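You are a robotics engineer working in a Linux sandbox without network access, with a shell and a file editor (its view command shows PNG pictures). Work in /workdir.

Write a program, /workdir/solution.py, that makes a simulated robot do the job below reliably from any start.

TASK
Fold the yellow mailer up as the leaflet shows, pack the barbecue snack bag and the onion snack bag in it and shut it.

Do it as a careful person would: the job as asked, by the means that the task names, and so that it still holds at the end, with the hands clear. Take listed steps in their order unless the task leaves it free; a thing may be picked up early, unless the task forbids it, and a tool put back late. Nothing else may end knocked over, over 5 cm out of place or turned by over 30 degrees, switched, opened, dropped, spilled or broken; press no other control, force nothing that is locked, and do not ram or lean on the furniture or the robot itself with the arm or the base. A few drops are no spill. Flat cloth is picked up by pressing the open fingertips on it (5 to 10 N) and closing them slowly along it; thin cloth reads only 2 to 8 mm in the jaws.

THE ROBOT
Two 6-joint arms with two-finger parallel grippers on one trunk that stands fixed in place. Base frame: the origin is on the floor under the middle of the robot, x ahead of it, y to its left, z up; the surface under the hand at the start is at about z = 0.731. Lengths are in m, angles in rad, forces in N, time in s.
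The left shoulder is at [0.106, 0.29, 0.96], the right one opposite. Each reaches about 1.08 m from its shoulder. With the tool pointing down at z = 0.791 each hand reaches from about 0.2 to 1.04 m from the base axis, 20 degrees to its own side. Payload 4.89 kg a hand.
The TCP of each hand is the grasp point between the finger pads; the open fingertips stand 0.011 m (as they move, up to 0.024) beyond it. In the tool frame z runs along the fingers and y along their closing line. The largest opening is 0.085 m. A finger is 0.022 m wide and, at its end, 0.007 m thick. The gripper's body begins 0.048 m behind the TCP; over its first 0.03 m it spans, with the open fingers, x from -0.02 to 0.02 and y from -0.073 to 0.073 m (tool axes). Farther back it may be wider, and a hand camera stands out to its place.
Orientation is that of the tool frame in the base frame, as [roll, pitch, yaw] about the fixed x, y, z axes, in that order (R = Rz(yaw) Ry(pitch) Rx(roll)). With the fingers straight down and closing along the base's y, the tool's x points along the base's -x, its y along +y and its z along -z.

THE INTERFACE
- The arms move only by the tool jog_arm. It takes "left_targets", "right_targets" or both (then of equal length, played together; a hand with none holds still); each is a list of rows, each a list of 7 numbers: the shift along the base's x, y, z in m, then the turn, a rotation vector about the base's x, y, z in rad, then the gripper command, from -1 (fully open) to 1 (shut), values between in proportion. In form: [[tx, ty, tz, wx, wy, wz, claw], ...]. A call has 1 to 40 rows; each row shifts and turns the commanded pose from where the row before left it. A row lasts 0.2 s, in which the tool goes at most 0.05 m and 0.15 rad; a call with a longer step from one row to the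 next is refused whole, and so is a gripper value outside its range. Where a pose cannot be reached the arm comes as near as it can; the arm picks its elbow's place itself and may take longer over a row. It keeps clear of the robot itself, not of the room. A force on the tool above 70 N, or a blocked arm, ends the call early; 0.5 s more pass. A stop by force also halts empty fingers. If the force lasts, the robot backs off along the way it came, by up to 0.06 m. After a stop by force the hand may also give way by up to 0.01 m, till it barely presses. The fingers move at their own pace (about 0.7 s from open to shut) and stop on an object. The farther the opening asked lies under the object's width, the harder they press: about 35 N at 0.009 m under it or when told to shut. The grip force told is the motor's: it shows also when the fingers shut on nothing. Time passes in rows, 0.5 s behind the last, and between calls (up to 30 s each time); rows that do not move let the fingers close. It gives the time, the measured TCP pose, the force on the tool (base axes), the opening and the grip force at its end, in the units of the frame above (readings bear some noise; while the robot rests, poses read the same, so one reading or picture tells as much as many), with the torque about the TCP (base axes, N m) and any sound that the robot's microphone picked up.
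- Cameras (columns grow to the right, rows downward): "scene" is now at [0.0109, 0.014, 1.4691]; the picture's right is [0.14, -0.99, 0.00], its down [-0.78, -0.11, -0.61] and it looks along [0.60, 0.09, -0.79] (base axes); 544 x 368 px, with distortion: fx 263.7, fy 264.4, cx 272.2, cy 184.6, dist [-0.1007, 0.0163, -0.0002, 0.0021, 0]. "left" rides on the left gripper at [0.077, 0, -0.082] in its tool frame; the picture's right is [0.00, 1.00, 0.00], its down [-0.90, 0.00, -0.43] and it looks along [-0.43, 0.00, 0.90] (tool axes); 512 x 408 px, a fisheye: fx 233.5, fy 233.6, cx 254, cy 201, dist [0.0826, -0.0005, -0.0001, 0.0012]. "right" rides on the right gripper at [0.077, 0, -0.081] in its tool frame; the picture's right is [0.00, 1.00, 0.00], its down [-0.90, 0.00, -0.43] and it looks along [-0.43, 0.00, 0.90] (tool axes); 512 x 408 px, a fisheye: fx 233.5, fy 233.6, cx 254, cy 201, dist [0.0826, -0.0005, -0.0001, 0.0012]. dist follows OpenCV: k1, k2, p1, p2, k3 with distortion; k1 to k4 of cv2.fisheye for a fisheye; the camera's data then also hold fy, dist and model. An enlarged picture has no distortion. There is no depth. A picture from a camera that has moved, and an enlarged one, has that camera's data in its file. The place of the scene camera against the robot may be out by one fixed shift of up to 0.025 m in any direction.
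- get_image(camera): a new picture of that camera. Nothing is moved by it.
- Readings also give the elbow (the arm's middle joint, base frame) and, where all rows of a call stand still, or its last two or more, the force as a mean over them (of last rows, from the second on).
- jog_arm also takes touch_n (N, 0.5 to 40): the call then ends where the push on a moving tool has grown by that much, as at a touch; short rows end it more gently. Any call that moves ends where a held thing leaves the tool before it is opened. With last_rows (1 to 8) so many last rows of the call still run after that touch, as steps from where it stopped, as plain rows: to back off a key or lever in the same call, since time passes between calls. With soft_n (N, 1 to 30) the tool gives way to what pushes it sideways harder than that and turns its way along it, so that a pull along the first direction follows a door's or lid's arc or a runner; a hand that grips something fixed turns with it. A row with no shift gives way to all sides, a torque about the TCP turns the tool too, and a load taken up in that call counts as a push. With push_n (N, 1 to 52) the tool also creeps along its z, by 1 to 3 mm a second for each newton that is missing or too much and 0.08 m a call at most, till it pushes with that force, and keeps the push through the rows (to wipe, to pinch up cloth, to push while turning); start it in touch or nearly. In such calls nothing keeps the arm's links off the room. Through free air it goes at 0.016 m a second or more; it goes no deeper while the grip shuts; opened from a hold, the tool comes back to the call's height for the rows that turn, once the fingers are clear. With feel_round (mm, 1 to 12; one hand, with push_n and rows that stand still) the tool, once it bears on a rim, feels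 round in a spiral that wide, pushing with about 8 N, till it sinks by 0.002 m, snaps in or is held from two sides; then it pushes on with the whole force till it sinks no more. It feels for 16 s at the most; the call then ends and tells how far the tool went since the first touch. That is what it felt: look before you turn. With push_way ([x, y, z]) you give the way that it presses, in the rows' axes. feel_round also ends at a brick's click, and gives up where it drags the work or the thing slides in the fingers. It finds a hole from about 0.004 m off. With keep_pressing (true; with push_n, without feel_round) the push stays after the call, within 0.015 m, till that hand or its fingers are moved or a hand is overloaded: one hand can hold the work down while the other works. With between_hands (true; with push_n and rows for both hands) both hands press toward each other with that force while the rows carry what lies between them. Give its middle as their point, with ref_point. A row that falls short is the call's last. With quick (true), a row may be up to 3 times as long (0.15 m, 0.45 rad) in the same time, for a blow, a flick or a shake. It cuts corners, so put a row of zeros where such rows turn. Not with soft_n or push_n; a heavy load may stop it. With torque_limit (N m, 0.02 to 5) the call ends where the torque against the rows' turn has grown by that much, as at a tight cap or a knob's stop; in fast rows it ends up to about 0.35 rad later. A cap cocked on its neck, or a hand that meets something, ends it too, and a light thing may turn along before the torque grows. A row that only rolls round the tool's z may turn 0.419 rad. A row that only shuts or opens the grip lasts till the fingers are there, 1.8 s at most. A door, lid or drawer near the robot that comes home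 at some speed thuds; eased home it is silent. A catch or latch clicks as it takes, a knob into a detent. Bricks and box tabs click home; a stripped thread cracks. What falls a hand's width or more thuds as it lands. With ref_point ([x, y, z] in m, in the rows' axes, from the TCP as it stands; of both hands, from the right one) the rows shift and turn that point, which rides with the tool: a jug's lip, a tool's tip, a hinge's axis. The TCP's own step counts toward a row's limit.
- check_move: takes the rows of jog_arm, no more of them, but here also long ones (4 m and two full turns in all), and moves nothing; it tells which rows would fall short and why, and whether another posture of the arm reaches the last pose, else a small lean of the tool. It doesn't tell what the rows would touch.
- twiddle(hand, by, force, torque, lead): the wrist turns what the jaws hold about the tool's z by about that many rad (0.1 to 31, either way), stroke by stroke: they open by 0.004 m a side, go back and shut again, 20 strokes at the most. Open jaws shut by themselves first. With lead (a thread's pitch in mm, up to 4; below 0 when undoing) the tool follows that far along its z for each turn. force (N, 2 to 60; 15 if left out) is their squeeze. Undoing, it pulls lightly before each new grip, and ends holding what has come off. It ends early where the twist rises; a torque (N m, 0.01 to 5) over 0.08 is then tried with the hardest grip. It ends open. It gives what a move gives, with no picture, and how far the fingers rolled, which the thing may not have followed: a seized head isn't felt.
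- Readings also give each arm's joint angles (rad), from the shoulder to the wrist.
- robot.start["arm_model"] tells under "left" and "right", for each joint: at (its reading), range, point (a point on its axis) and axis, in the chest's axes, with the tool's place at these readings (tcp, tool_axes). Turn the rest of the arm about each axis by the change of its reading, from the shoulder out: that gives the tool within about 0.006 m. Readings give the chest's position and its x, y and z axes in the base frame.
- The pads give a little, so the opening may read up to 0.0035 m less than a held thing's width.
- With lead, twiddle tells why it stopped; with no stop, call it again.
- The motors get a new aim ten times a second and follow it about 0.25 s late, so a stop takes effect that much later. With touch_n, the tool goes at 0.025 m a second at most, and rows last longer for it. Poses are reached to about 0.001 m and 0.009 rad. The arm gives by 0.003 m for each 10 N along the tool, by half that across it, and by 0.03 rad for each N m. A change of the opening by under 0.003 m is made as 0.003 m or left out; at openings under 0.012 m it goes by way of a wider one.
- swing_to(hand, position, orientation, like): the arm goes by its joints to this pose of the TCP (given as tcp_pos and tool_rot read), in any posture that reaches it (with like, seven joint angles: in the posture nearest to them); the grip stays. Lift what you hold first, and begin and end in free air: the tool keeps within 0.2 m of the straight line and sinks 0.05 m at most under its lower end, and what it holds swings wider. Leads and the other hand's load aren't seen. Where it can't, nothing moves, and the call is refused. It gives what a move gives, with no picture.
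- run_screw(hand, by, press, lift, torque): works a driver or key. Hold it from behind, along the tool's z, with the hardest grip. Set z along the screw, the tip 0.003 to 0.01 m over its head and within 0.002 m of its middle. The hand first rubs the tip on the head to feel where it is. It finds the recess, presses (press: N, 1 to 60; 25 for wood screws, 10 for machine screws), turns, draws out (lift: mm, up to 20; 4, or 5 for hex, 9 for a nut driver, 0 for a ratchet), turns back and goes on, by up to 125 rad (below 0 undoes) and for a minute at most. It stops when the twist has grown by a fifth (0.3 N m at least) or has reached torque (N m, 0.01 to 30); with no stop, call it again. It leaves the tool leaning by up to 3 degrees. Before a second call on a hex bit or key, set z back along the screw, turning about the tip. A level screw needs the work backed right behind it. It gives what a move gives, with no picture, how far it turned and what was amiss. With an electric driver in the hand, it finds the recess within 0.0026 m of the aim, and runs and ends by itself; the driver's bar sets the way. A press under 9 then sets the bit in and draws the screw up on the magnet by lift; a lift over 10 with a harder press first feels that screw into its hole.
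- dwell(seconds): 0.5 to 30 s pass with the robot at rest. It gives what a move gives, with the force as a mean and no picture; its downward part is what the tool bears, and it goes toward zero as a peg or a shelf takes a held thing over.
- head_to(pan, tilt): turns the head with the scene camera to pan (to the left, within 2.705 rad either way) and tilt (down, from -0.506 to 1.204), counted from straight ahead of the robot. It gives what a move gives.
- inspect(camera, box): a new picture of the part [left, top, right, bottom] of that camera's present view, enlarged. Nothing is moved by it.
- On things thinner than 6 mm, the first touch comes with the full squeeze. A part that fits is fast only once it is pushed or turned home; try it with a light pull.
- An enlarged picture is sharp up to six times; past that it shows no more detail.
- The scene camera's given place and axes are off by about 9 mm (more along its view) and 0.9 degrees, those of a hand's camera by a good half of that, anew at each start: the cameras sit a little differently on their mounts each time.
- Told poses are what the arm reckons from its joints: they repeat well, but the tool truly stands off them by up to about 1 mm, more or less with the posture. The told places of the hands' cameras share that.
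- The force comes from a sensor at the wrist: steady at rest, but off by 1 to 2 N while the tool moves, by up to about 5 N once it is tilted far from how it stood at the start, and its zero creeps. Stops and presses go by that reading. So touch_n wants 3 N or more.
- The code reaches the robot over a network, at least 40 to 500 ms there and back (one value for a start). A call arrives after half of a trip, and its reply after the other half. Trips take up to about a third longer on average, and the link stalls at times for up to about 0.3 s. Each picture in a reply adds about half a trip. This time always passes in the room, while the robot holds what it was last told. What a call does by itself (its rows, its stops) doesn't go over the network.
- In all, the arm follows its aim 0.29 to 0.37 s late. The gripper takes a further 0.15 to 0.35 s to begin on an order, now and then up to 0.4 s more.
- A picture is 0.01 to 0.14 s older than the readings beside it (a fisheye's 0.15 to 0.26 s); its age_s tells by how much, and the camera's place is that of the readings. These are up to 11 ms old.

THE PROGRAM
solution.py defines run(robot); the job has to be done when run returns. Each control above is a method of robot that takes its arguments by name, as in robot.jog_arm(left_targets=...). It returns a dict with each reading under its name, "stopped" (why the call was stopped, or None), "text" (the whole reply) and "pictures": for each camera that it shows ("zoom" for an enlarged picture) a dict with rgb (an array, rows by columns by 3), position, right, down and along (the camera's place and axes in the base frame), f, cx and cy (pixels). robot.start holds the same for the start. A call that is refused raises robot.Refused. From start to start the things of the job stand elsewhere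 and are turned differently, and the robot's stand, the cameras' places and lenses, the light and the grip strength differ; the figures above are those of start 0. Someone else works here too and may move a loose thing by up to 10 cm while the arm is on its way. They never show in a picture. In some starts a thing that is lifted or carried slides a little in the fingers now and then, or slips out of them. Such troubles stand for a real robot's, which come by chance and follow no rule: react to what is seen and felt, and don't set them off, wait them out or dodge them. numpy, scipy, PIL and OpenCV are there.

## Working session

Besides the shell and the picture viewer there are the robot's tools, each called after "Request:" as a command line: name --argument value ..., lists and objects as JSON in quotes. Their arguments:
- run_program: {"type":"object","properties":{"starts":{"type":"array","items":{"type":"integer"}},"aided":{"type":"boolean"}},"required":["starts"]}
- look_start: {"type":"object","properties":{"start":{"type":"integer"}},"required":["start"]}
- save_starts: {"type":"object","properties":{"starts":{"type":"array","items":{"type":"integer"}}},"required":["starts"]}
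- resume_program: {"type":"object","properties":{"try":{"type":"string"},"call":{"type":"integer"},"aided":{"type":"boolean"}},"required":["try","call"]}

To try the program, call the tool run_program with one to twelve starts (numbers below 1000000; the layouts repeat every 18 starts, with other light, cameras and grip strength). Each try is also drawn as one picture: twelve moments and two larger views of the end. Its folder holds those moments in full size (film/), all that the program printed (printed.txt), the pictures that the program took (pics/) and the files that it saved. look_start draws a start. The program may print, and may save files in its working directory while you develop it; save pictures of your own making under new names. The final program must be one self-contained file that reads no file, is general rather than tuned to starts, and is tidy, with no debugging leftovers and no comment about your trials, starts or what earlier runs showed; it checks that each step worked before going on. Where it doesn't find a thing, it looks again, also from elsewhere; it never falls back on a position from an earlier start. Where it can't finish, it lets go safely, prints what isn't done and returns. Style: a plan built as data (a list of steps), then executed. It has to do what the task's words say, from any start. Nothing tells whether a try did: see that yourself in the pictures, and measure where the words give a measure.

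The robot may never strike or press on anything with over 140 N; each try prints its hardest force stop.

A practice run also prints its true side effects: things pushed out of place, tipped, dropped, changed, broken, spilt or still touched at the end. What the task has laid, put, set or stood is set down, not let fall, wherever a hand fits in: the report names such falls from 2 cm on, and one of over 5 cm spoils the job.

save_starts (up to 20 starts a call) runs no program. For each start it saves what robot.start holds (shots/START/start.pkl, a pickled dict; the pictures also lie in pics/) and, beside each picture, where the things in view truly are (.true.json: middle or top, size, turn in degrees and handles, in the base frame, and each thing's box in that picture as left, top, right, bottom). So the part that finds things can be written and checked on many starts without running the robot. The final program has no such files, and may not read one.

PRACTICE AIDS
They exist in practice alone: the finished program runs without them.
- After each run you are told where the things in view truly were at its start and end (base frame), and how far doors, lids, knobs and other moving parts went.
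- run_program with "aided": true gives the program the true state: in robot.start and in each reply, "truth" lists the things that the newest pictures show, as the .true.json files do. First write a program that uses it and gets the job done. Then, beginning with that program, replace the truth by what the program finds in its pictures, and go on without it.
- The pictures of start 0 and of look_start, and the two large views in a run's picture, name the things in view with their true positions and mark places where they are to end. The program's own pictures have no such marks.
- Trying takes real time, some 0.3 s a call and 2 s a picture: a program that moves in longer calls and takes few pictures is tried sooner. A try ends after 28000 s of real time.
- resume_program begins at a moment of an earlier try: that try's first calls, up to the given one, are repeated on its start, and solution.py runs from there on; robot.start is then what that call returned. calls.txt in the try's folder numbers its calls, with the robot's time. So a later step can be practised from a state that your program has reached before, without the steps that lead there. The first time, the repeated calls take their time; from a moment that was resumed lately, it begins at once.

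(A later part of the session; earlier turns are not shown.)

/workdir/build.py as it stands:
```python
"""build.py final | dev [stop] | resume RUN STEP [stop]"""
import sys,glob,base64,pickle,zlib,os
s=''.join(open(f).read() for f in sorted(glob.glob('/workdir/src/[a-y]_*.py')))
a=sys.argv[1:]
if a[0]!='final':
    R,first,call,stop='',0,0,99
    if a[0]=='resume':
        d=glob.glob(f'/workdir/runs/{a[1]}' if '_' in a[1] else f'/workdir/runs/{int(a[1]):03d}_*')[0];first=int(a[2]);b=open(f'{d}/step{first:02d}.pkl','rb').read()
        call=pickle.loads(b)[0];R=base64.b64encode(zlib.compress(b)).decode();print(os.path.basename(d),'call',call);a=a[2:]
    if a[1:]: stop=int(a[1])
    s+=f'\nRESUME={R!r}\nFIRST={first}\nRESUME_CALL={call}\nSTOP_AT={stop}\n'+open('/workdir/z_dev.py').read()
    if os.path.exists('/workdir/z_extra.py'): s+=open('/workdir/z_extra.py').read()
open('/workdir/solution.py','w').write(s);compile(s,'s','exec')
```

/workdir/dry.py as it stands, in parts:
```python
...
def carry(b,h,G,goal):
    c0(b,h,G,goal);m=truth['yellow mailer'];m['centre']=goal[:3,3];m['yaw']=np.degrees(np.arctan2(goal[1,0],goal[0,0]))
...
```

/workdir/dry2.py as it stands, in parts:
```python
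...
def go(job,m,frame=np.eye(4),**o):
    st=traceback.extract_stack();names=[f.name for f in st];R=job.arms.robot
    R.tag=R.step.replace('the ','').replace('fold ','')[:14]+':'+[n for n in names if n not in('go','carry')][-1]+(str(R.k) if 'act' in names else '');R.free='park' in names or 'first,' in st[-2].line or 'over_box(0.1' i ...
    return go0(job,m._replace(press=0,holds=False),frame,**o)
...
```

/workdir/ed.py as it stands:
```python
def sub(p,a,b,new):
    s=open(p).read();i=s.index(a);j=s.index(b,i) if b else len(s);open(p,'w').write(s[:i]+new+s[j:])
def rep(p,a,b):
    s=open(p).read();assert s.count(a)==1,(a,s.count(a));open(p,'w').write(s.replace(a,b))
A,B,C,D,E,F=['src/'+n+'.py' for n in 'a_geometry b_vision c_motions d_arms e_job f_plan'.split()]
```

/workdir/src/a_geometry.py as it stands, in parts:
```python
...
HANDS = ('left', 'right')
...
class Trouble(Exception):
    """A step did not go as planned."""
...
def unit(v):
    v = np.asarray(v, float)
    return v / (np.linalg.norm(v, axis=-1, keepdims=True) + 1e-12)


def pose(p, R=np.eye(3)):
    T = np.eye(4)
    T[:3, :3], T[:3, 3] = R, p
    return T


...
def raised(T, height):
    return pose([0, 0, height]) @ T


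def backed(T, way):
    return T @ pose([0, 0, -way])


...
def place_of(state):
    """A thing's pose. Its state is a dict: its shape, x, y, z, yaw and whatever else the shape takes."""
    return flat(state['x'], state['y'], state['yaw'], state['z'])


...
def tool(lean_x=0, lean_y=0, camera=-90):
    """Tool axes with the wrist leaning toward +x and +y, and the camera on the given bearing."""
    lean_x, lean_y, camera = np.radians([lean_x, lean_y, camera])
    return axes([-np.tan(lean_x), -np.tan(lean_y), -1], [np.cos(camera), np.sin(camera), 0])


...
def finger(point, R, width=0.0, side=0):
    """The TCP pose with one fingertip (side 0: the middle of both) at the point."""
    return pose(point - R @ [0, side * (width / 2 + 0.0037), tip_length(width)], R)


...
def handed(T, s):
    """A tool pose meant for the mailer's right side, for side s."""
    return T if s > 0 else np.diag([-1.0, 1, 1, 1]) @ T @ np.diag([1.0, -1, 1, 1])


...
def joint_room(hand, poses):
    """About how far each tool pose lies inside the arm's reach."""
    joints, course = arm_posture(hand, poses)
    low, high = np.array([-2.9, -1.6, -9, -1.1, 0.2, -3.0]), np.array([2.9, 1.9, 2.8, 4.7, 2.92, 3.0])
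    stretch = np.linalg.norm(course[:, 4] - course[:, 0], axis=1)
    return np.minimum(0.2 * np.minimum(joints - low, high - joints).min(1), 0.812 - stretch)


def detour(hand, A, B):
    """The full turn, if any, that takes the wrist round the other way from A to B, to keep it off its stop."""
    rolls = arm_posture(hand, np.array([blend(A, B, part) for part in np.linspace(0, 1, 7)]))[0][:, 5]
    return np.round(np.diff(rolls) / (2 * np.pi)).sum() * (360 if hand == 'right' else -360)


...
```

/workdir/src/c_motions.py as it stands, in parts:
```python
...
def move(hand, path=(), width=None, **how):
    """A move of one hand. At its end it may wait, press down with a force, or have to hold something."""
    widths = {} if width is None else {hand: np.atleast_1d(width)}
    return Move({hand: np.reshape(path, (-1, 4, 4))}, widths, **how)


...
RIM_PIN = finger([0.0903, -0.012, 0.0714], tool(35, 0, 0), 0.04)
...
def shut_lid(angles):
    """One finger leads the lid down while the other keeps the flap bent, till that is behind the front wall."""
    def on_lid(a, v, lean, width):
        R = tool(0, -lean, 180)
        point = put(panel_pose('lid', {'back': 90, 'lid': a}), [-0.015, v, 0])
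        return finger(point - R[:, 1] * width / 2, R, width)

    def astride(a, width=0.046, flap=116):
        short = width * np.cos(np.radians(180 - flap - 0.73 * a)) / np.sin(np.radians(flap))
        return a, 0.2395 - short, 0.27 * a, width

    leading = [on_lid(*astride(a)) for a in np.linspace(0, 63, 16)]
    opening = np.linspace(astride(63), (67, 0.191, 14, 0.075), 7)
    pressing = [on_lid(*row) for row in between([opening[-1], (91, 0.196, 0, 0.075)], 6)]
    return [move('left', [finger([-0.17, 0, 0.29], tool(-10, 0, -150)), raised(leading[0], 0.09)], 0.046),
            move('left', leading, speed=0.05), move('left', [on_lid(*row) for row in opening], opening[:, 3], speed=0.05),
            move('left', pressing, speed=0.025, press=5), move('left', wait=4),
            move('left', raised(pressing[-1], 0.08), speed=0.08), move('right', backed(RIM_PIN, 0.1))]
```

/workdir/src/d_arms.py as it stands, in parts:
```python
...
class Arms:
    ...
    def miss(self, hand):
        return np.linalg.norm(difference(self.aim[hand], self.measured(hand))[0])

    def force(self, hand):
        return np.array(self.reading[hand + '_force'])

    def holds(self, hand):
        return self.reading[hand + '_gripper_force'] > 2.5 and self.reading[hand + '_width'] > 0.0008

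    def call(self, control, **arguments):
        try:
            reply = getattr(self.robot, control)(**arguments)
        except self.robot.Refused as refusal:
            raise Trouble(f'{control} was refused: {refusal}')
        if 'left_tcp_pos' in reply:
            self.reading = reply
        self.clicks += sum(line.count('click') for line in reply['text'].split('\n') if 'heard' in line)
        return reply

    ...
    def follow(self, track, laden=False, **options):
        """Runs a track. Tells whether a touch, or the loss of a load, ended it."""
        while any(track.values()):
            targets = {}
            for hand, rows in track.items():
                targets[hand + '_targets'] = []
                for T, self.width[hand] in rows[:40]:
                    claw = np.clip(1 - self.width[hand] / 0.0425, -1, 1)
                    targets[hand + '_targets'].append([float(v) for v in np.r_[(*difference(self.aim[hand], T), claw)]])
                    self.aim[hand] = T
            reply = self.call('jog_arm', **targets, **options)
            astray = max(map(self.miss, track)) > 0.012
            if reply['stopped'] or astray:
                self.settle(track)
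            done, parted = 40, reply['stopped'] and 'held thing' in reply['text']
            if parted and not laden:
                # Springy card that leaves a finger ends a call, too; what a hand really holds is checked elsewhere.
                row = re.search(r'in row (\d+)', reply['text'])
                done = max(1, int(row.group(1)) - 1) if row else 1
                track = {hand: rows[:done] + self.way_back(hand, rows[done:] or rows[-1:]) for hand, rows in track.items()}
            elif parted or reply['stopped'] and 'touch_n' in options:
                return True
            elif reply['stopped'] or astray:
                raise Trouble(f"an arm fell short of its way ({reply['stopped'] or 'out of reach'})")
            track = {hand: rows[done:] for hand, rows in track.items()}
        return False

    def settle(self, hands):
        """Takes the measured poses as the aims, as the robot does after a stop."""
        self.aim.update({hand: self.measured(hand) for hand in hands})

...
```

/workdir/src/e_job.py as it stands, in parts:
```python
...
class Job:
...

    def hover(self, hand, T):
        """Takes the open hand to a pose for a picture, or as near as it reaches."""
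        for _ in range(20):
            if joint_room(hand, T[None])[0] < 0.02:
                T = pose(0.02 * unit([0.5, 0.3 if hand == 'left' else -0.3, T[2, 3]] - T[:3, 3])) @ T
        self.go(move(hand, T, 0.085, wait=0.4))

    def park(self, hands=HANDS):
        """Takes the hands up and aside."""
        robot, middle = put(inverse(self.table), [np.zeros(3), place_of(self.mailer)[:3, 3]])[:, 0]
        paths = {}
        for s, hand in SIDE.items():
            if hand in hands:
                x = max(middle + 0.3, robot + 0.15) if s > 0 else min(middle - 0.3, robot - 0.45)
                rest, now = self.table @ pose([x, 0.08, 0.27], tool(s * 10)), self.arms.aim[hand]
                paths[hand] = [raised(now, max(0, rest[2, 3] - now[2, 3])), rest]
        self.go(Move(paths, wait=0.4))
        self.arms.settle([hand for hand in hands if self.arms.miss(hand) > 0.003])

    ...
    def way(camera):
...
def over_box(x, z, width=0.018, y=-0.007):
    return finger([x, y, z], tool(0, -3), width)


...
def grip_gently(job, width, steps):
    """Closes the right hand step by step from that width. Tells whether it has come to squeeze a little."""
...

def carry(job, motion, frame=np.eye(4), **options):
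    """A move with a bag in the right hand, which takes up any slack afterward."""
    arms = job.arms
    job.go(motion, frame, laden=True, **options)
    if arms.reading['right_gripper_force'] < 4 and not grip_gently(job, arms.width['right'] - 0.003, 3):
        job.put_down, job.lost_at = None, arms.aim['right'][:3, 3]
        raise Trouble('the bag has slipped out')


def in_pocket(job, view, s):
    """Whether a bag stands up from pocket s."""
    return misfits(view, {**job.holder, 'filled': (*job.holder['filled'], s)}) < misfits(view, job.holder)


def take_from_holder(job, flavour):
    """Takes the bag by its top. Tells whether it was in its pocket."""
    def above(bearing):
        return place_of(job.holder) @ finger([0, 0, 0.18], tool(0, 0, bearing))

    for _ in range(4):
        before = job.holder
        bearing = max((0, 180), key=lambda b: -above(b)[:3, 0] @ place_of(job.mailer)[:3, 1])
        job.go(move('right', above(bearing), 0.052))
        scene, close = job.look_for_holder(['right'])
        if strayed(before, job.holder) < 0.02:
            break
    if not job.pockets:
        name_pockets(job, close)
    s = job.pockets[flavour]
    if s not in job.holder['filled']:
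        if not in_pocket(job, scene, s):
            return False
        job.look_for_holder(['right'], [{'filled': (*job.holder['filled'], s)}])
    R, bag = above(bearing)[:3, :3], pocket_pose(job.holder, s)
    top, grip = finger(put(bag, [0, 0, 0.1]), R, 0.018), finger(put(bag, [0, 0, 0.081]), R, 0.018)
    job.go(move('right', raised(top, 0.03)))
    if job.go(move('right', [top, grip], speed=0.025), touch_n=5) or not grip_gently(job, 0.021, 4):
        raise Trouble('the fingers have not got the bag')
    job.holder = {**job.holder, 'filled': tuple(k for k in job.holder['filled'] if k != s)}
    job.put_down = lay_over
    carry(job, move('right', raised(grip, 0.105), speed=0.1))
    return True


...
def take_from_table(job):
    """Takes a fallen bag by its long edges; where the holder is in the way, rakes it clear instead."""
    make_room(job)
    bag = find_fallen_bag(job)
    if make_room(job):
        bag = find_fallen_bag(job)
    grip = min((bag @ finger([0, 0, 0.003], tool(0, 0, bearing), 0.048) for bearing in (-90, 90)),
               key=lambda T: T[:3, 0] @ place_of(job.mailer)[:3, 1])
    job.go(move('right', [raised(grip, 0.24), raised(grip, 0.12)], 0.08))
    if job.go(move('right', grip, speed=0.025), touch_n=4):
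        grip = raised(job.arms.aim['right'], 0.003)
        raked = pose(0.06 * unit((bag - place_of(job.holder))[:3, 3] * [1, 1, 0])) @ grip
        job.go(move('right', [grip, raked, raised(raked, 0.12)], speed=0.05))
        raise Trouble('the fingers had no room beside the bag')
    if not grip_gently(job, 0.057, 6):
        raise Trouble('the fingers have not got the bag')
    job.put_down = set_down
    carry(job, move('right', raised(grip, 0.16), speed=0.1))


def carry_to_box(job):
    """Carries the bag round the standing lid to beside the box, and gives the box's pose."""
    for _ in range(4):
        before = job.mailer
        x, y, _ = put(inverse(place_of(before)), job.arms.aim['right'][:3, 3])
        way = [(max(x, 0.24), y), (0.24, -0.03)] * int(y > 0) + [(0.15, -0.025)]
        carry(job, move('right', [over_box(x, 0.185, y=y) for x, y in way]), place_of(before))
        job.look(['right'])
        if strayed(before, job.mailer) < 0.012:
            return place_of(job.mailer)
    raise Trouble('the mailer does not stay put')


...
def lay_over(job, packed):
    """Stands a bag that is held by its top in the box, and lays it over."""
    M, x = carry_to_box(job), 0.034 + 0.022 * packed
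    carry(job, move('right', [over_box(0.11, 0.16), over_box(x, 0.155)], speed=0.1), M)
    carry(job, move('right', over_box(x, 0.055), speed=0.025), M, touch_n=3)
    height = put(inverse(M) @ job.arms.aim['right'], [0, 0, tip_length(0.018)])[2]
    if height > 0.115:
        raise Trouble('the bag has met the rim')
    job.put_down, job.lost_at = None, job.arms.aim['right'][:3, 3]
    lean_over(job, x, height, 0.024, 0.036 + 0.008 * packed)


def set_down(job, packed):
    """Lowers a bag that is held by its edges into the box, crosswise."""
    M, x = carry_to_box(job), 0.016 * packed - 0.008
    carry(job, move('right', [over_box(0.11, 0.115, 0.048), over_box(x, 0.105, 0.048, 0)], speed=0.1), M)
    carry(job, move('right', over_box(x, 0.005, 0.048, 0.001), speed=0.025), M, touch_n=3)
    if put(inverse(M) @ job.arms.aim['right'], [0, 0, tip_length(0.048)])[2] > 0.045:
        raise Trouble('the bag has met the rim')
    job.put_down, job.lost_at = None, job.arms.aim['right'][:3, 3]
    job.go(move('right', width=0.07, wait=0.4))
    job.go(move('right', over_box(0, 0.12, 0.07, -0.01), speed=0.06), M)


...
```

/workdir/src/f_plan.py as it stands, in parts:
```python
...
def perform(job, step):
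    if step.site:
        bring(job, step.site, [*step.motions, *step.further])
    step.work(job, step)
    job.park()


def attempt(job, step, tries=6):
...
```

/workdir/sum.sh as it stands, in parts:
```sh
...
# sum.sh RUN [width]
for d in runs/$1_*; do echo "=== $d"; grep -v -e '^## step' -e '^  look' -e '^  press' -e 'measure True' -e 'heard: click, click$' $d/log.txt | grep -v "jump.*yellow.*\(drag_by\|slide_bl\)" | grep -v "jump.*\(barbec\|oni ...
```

```bash
cd /workdir && python3 - <<'E'
exec(open('ed.py').read())
rep(D,"""            astray = max(map(self.miss, track)) > 0.012
            if reply['stopped'] or astray:
                self.settle(track)
            done, parted = 40, reply['stopped'] and 'held thing' in reply['text']
            if parted and not laden:
""","""            astray = max(map(self.miss, track)) > 0.012
            done, parted = 40, reply['stopped'] and 'held thing' in reply['text']
            if parted:
                length = max(map(len, track.values()))
                track = {**{hand: [(self.aim[hand], self.width[hand])] * length for hand in HANDS if self.eased(hand)}, **track}
            if reply['stopped'] or astray:
                self.settle(track)
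            if parted and (self.holds('right') or not laden):
""")
rep(D,"""    def call(self, control, **arguments):""","""    def eased(self, hand):
        \"\"\"Whether a stop has taken the push off a hand that held the work down.\"\"\"
        return self.miss(hand) > 0.002 and np.linalg.norm(self.force(hand)) < 5

    def call(self, control, **arguments):""")
sub(E,"def carry(job,","def in_pocket(",'''def carry(job, *path, speed=0.2, **options):
    """Takes the bag in the right hand along the path, taking up any slack on the way."""
    arms = job.arms
    for T in path:
        for _ in range(3):
            job.go(move('right', T, speed=speed), laden=True, **options)
            if arms.reading['right_gripper_force'] > 4:
                break
            if not grip_gently(job, arms.width['right'] - 0.003, 3):
                job.put_down, job.lost_at = None, arms.aim['right'][:3, 3]
                raise Trouble('the bag has slipped out')


''')
rep(E,"carry(job, move('right', raised(grip, 0.105), speed=0.1))","carry(job, raised(grip, 0.105), speed=0.1)")
rep(E,"carry(job, move('right', raised(grip, 0.16), speed=0.1))","carry(job, raised(grip, 0.16), speed=0.1)")
rep(E,"carry(job, move('right', [over_box(x, 0.185, y=y) for x, y in way]), place_of(before))","carry(job, *(place_of(before) @ over_box(x, 0.185, y=y) for x, y in way))")
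rep(E,"carry(job, move('right', [over_box(0.11, 0.16), over_box(x, 0.155)], speed=0.1), M)","carry(job, M @ over_box(x, 0.16), speed=0.1)")
rep(E,"carry(job, move('right', over_box(x, 0.055), speed=0.025), M, touch_n=3)","carry(job, M @ over_box(x, 0.055), speed=0.025, touch_n=3)")
rep(E,"carry(job, move('right', [over_box(0.11, 0.115, 0.048), over_box(x, 0.105, 0.048, 0)], speed=0.1), M)","carry(job, M @ over_box(0.11, 0.115, 0.048), M @ over_box(x, 0.105, 0.048, 0), speed=0.1)")
rep(E,"carry(job, move('right', over_box(x, 0.005, 0.048, 0.001), speed=0.025), M, touch_n=3)","carry(job, M @ over_box(x, 0.005, 0.048, 0.001), speed=0.025, touch_n=3)")
sub(E,"    def hover(self","    def park(",'''    def hover(self, hand, T):
        """Takes the open hand to a pose for a picture, or as near as it reaches."""
        self.go(move(hand, within_reach(hand, T), 0.085, wait=0.4))

''')
rep(E,"paths[hand] = [raised(now, max(0, rest[2, 3] - now[2, 3])), rest]","paths[hand] = [within_reach(hand, T) for T in (raised(now, max(0, rest[2, 3] - now[2, 3])), rest)]")
rep(A,"def detour(hand",'''def within_reach(hand, T):
    """The tool pose, drawn level toward the middle of the arm's range as far as need be."""
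    for _ in range(40):
        if joint_room(hand, T[None])[0] < 0.012:
            T = pose(0.01 * unit([0.5, 0.3 if hand == 'left' else -0.3, T[2, 3]] - T[:3, 3])) @ T
    return T


def detour(hand''')
rep(F,"""    step.work(job, step)
    job.park()
""","""    step.work(job, step)
    with suppress(Trouble):
        job.park()
""")
rep(C,"""            move('left', raised(pressing[-1], 0.08), speed=0.08), move('right', backed(RIM_PIN, 0.1))]""",
"""            move('left', [raised(pressing[-1], 0.08), handed(watching, -1)], speed=0.08),
            move('right', [backed(RIM_PIN, 0.06), watching])]""")
rep(C,"""    return [move('left', [finger([-0.17, 0, 0.29]""","""    watching = finger([0.12, -0.012, 0.19], tool(15, 0, 0))
    return [move('left', [finger([-0.17, 0, 0.29]""")
E
cat dry.sh; sed -n 1,200p dry.py | head -80
```

```text
#!/bin/bash
export OMP_NUM_THREADS=1 OPENBLAS_NUM_THREADS=1
echo ${@:-$(seq 0 17) 21 27 113} | xargs -n 6 -P 2 sh -c 'python3 dry2.py "$@" > /tmp/dry_$1.txt 2>&1' _ ; cat /tmp/dry_*.txt | sed 's/ the / /g' | cut -c1-400; rm /tmp/dry_*.txt
import sys,pickle,os,builtins,traceback
src=open('solution.py').read();last,truth=pickle.load(open(sys.argv[1],'rb'))
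c=open('chk.py').read();src+=c[c.index('def grid'):]
from scipy.spatial import cKDTree
import functools
os.makedirs('/tmp/dry',exist_ok=True);os.chdir('/tmp/dry');exec(src)
LO=np.array([-2.97,-1.66,0.2,-1.15,0.25,-3.0]);HI=np.array([2.97,1.95,2.75,4.76,2.9,3.0])
@functools.lru_cache(None)
def cloud(w): return np.vstack(list(gripper(w).values()))[::3]
def links(h,T):
    p=arm(h,T)[1];return np.vstack([np.linspace(p[i],p[i+1],8) for i in(2,3,4)])
class Fake:
    def __init__(s):
        s.start=dict(last,truth=list(truth.values()));s.r=dict(s.start)
        s.T={h:pose(last[h+'_tcp_pos'],Rot.from_euler('xyz',last[h+'_tool_rot']).as_matrix()) for h in HANDS}
    def jog_arm(s,left_targets=None,right_targets=None,**k):
        for h,rows in zip(HANDS,(left_targets,right_targets)):
            bad=None
            for q in rows or []:
                T=s.T[h]=pose(s.T[h][:3,3]+q[:3],Rot.from_rotvec(q[3:6]).as_matrix()@s.T[h][:3,:3])
                j,pts,D=arm(h,T)
                if (j<LO).any() or (j>HI).any(): bad=(j.round(2),round(D,3))
                w=round((1-q[6])*0.0425,3);s.r[h+'_width']=w;P=put(T,cloud(w));Q=put(np.linalg.inv(E),P)
                d=np.maximum(Q[:,2],-Q[:,1]).min()
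                if d<-0.0085 or (d<0.003 and np.linalg.norm(q[:3])>0.018 and q[2]<=0): bad=('table',round(d,4))
                L=put(np.linalg.inv(E),links(h,T))
                if np.hypot(np.maximum(L[:,2],0),np.minimum(L[:,1],0)).min()<0.075: bad='arm-table'
                H=truth.get('wooden bag holder')
                if H and ((np.linalg.norm(P[:,:2]-H['centre'][:2],axis=1)<0.08)&(Q[:,2]<0.055)).any(): bad='holder'
                o=HANDS[1-HANDS.index(h)]
                if not(left_targets and right_targets):
                    if np.linalg.norm(T[:3,3]-s.T[o][:3,3])<0.3:
                        d=cKDTree(P).query(put(s.T[o],cloud(round(s.r[o+'_width'],3)))[::3],distance_upper_bound=0.02)[0].min()
                        if d<0.012: bad=('hands',round(d,4))
                    d=cKDTree(links(h,T)).query(links(o,s.T[o]))[0].min()
                    if d<0.125: bad=('arms',round(d,3))
                s.r[h+'_tcp_pos']=T[:3,3];s.r[h+'_tool_rot']=Rot.from_matrix(T[:3,:3]).as_euler('xyz')
            if bad: builtins.print([(f.name,f.lineno) for f in traceback.extract_stack()[3:-2]],h,bad)
        s.r.update(text='clock',stopped=None);return dict(s.r)
view=wait=lambda *a:None
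Bot.pic=Bot.zoom=lambda *a:None
c0=carry
def carry(b,h,G,goal):
    c0(b,h,G,goal);m=truth['yellow mailer'];m['centre']=goal[:3,3];m['yaw']=np.degrees(np.arctan2(goal[1,0],goal[0,0]))
run(Fake());builtins.print('dry run done')
```

```bash
cd /workdir && time ./dry.sh
```

```text
0 632s [e0.39 m0.52,0.26] 5  
1 610s [e0.45 m0.58,0.19] 4  
2 600s [e0.51 m0.69,-0.05] 4  
3 623s [e0.54 m0.74,-0.02] 5  
4 624s [e0.50 m0.64,0.33] 5  
5 626s [e0.45 m0.58,0.21] 5  
12 605s [e0.50 m0.68,-0.01] 4  
13 593s [e0.48 m0.65,0.03] 3  
14 643s [e0.37 m0.52,0.27] 6 right back ear:act2 r room 7 
15 602s [e0.43 m0.64,0.02] 4  
16 598s [e0.46 m0.62,0.06] 3  
17 626s [e0.37 m0.52,0.23] 5  
21 634s [e0.34 m0.58,0.17] 5  
27 608s [e0.54 m0.71,0.07] 4  
113 592s [e0.55 m0.69,0.13] 3  
6 610s [e0.53 m0.71,0.14] 4  
7 629s [e0.37 m0.51,0.19] 5  
8 658s [e0.53 m0.79,0.19] 7  
9 614s [e0.39 m0.58,0.20] 4  
10 666s [e0.46 m0.62,0.14] 7  
11 612s [e0.44 m0.59,0.27] 4  
real	1m8.715s
user	2m3.331s
sys	0m0.660s
```

```bash
cd /workdir && python3 build.py dev && sed -i "s/-e '^  press'/-e '^  press' -e '^  pinch.* [23][0-9]\\\\.[0-9]$' -e 'jump.*yellow.*fold_and_lock' -e 'F .* w 0.0 0.0[123].*stopped in row [34] (right'/" sum.sh && cat sum.sh
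```

```text
#!/bin/bash
# sum.sh RUN [width]
for d in runs/$1_*; do echo "=== $d"; grep -v -e '^## step' -e '^  look' -e '^  press' -e '^  pinch.* [23][0-9]\.[0-9]$' -e 'jump.*yellow.*fold_and_lock' -e 'F .* w 0.0 0.0[123].*stopped in row [34] (right' -e 'measure True' -e 'heard: click, click$' $d/log.txt | grep -v "jump.*yellow.*\(drag_by\|slide_bl\)" | grep -v "jump.*\(barbec\|onion\).*\(carry\|lay_over\|set_down\)" | grep -v "jump.*yellow.* [0-9] ..perform., .fold_and_lock" | cut -c1-${2:-220}; grep LOST $d/log.txt | cut -c1-150; done
```

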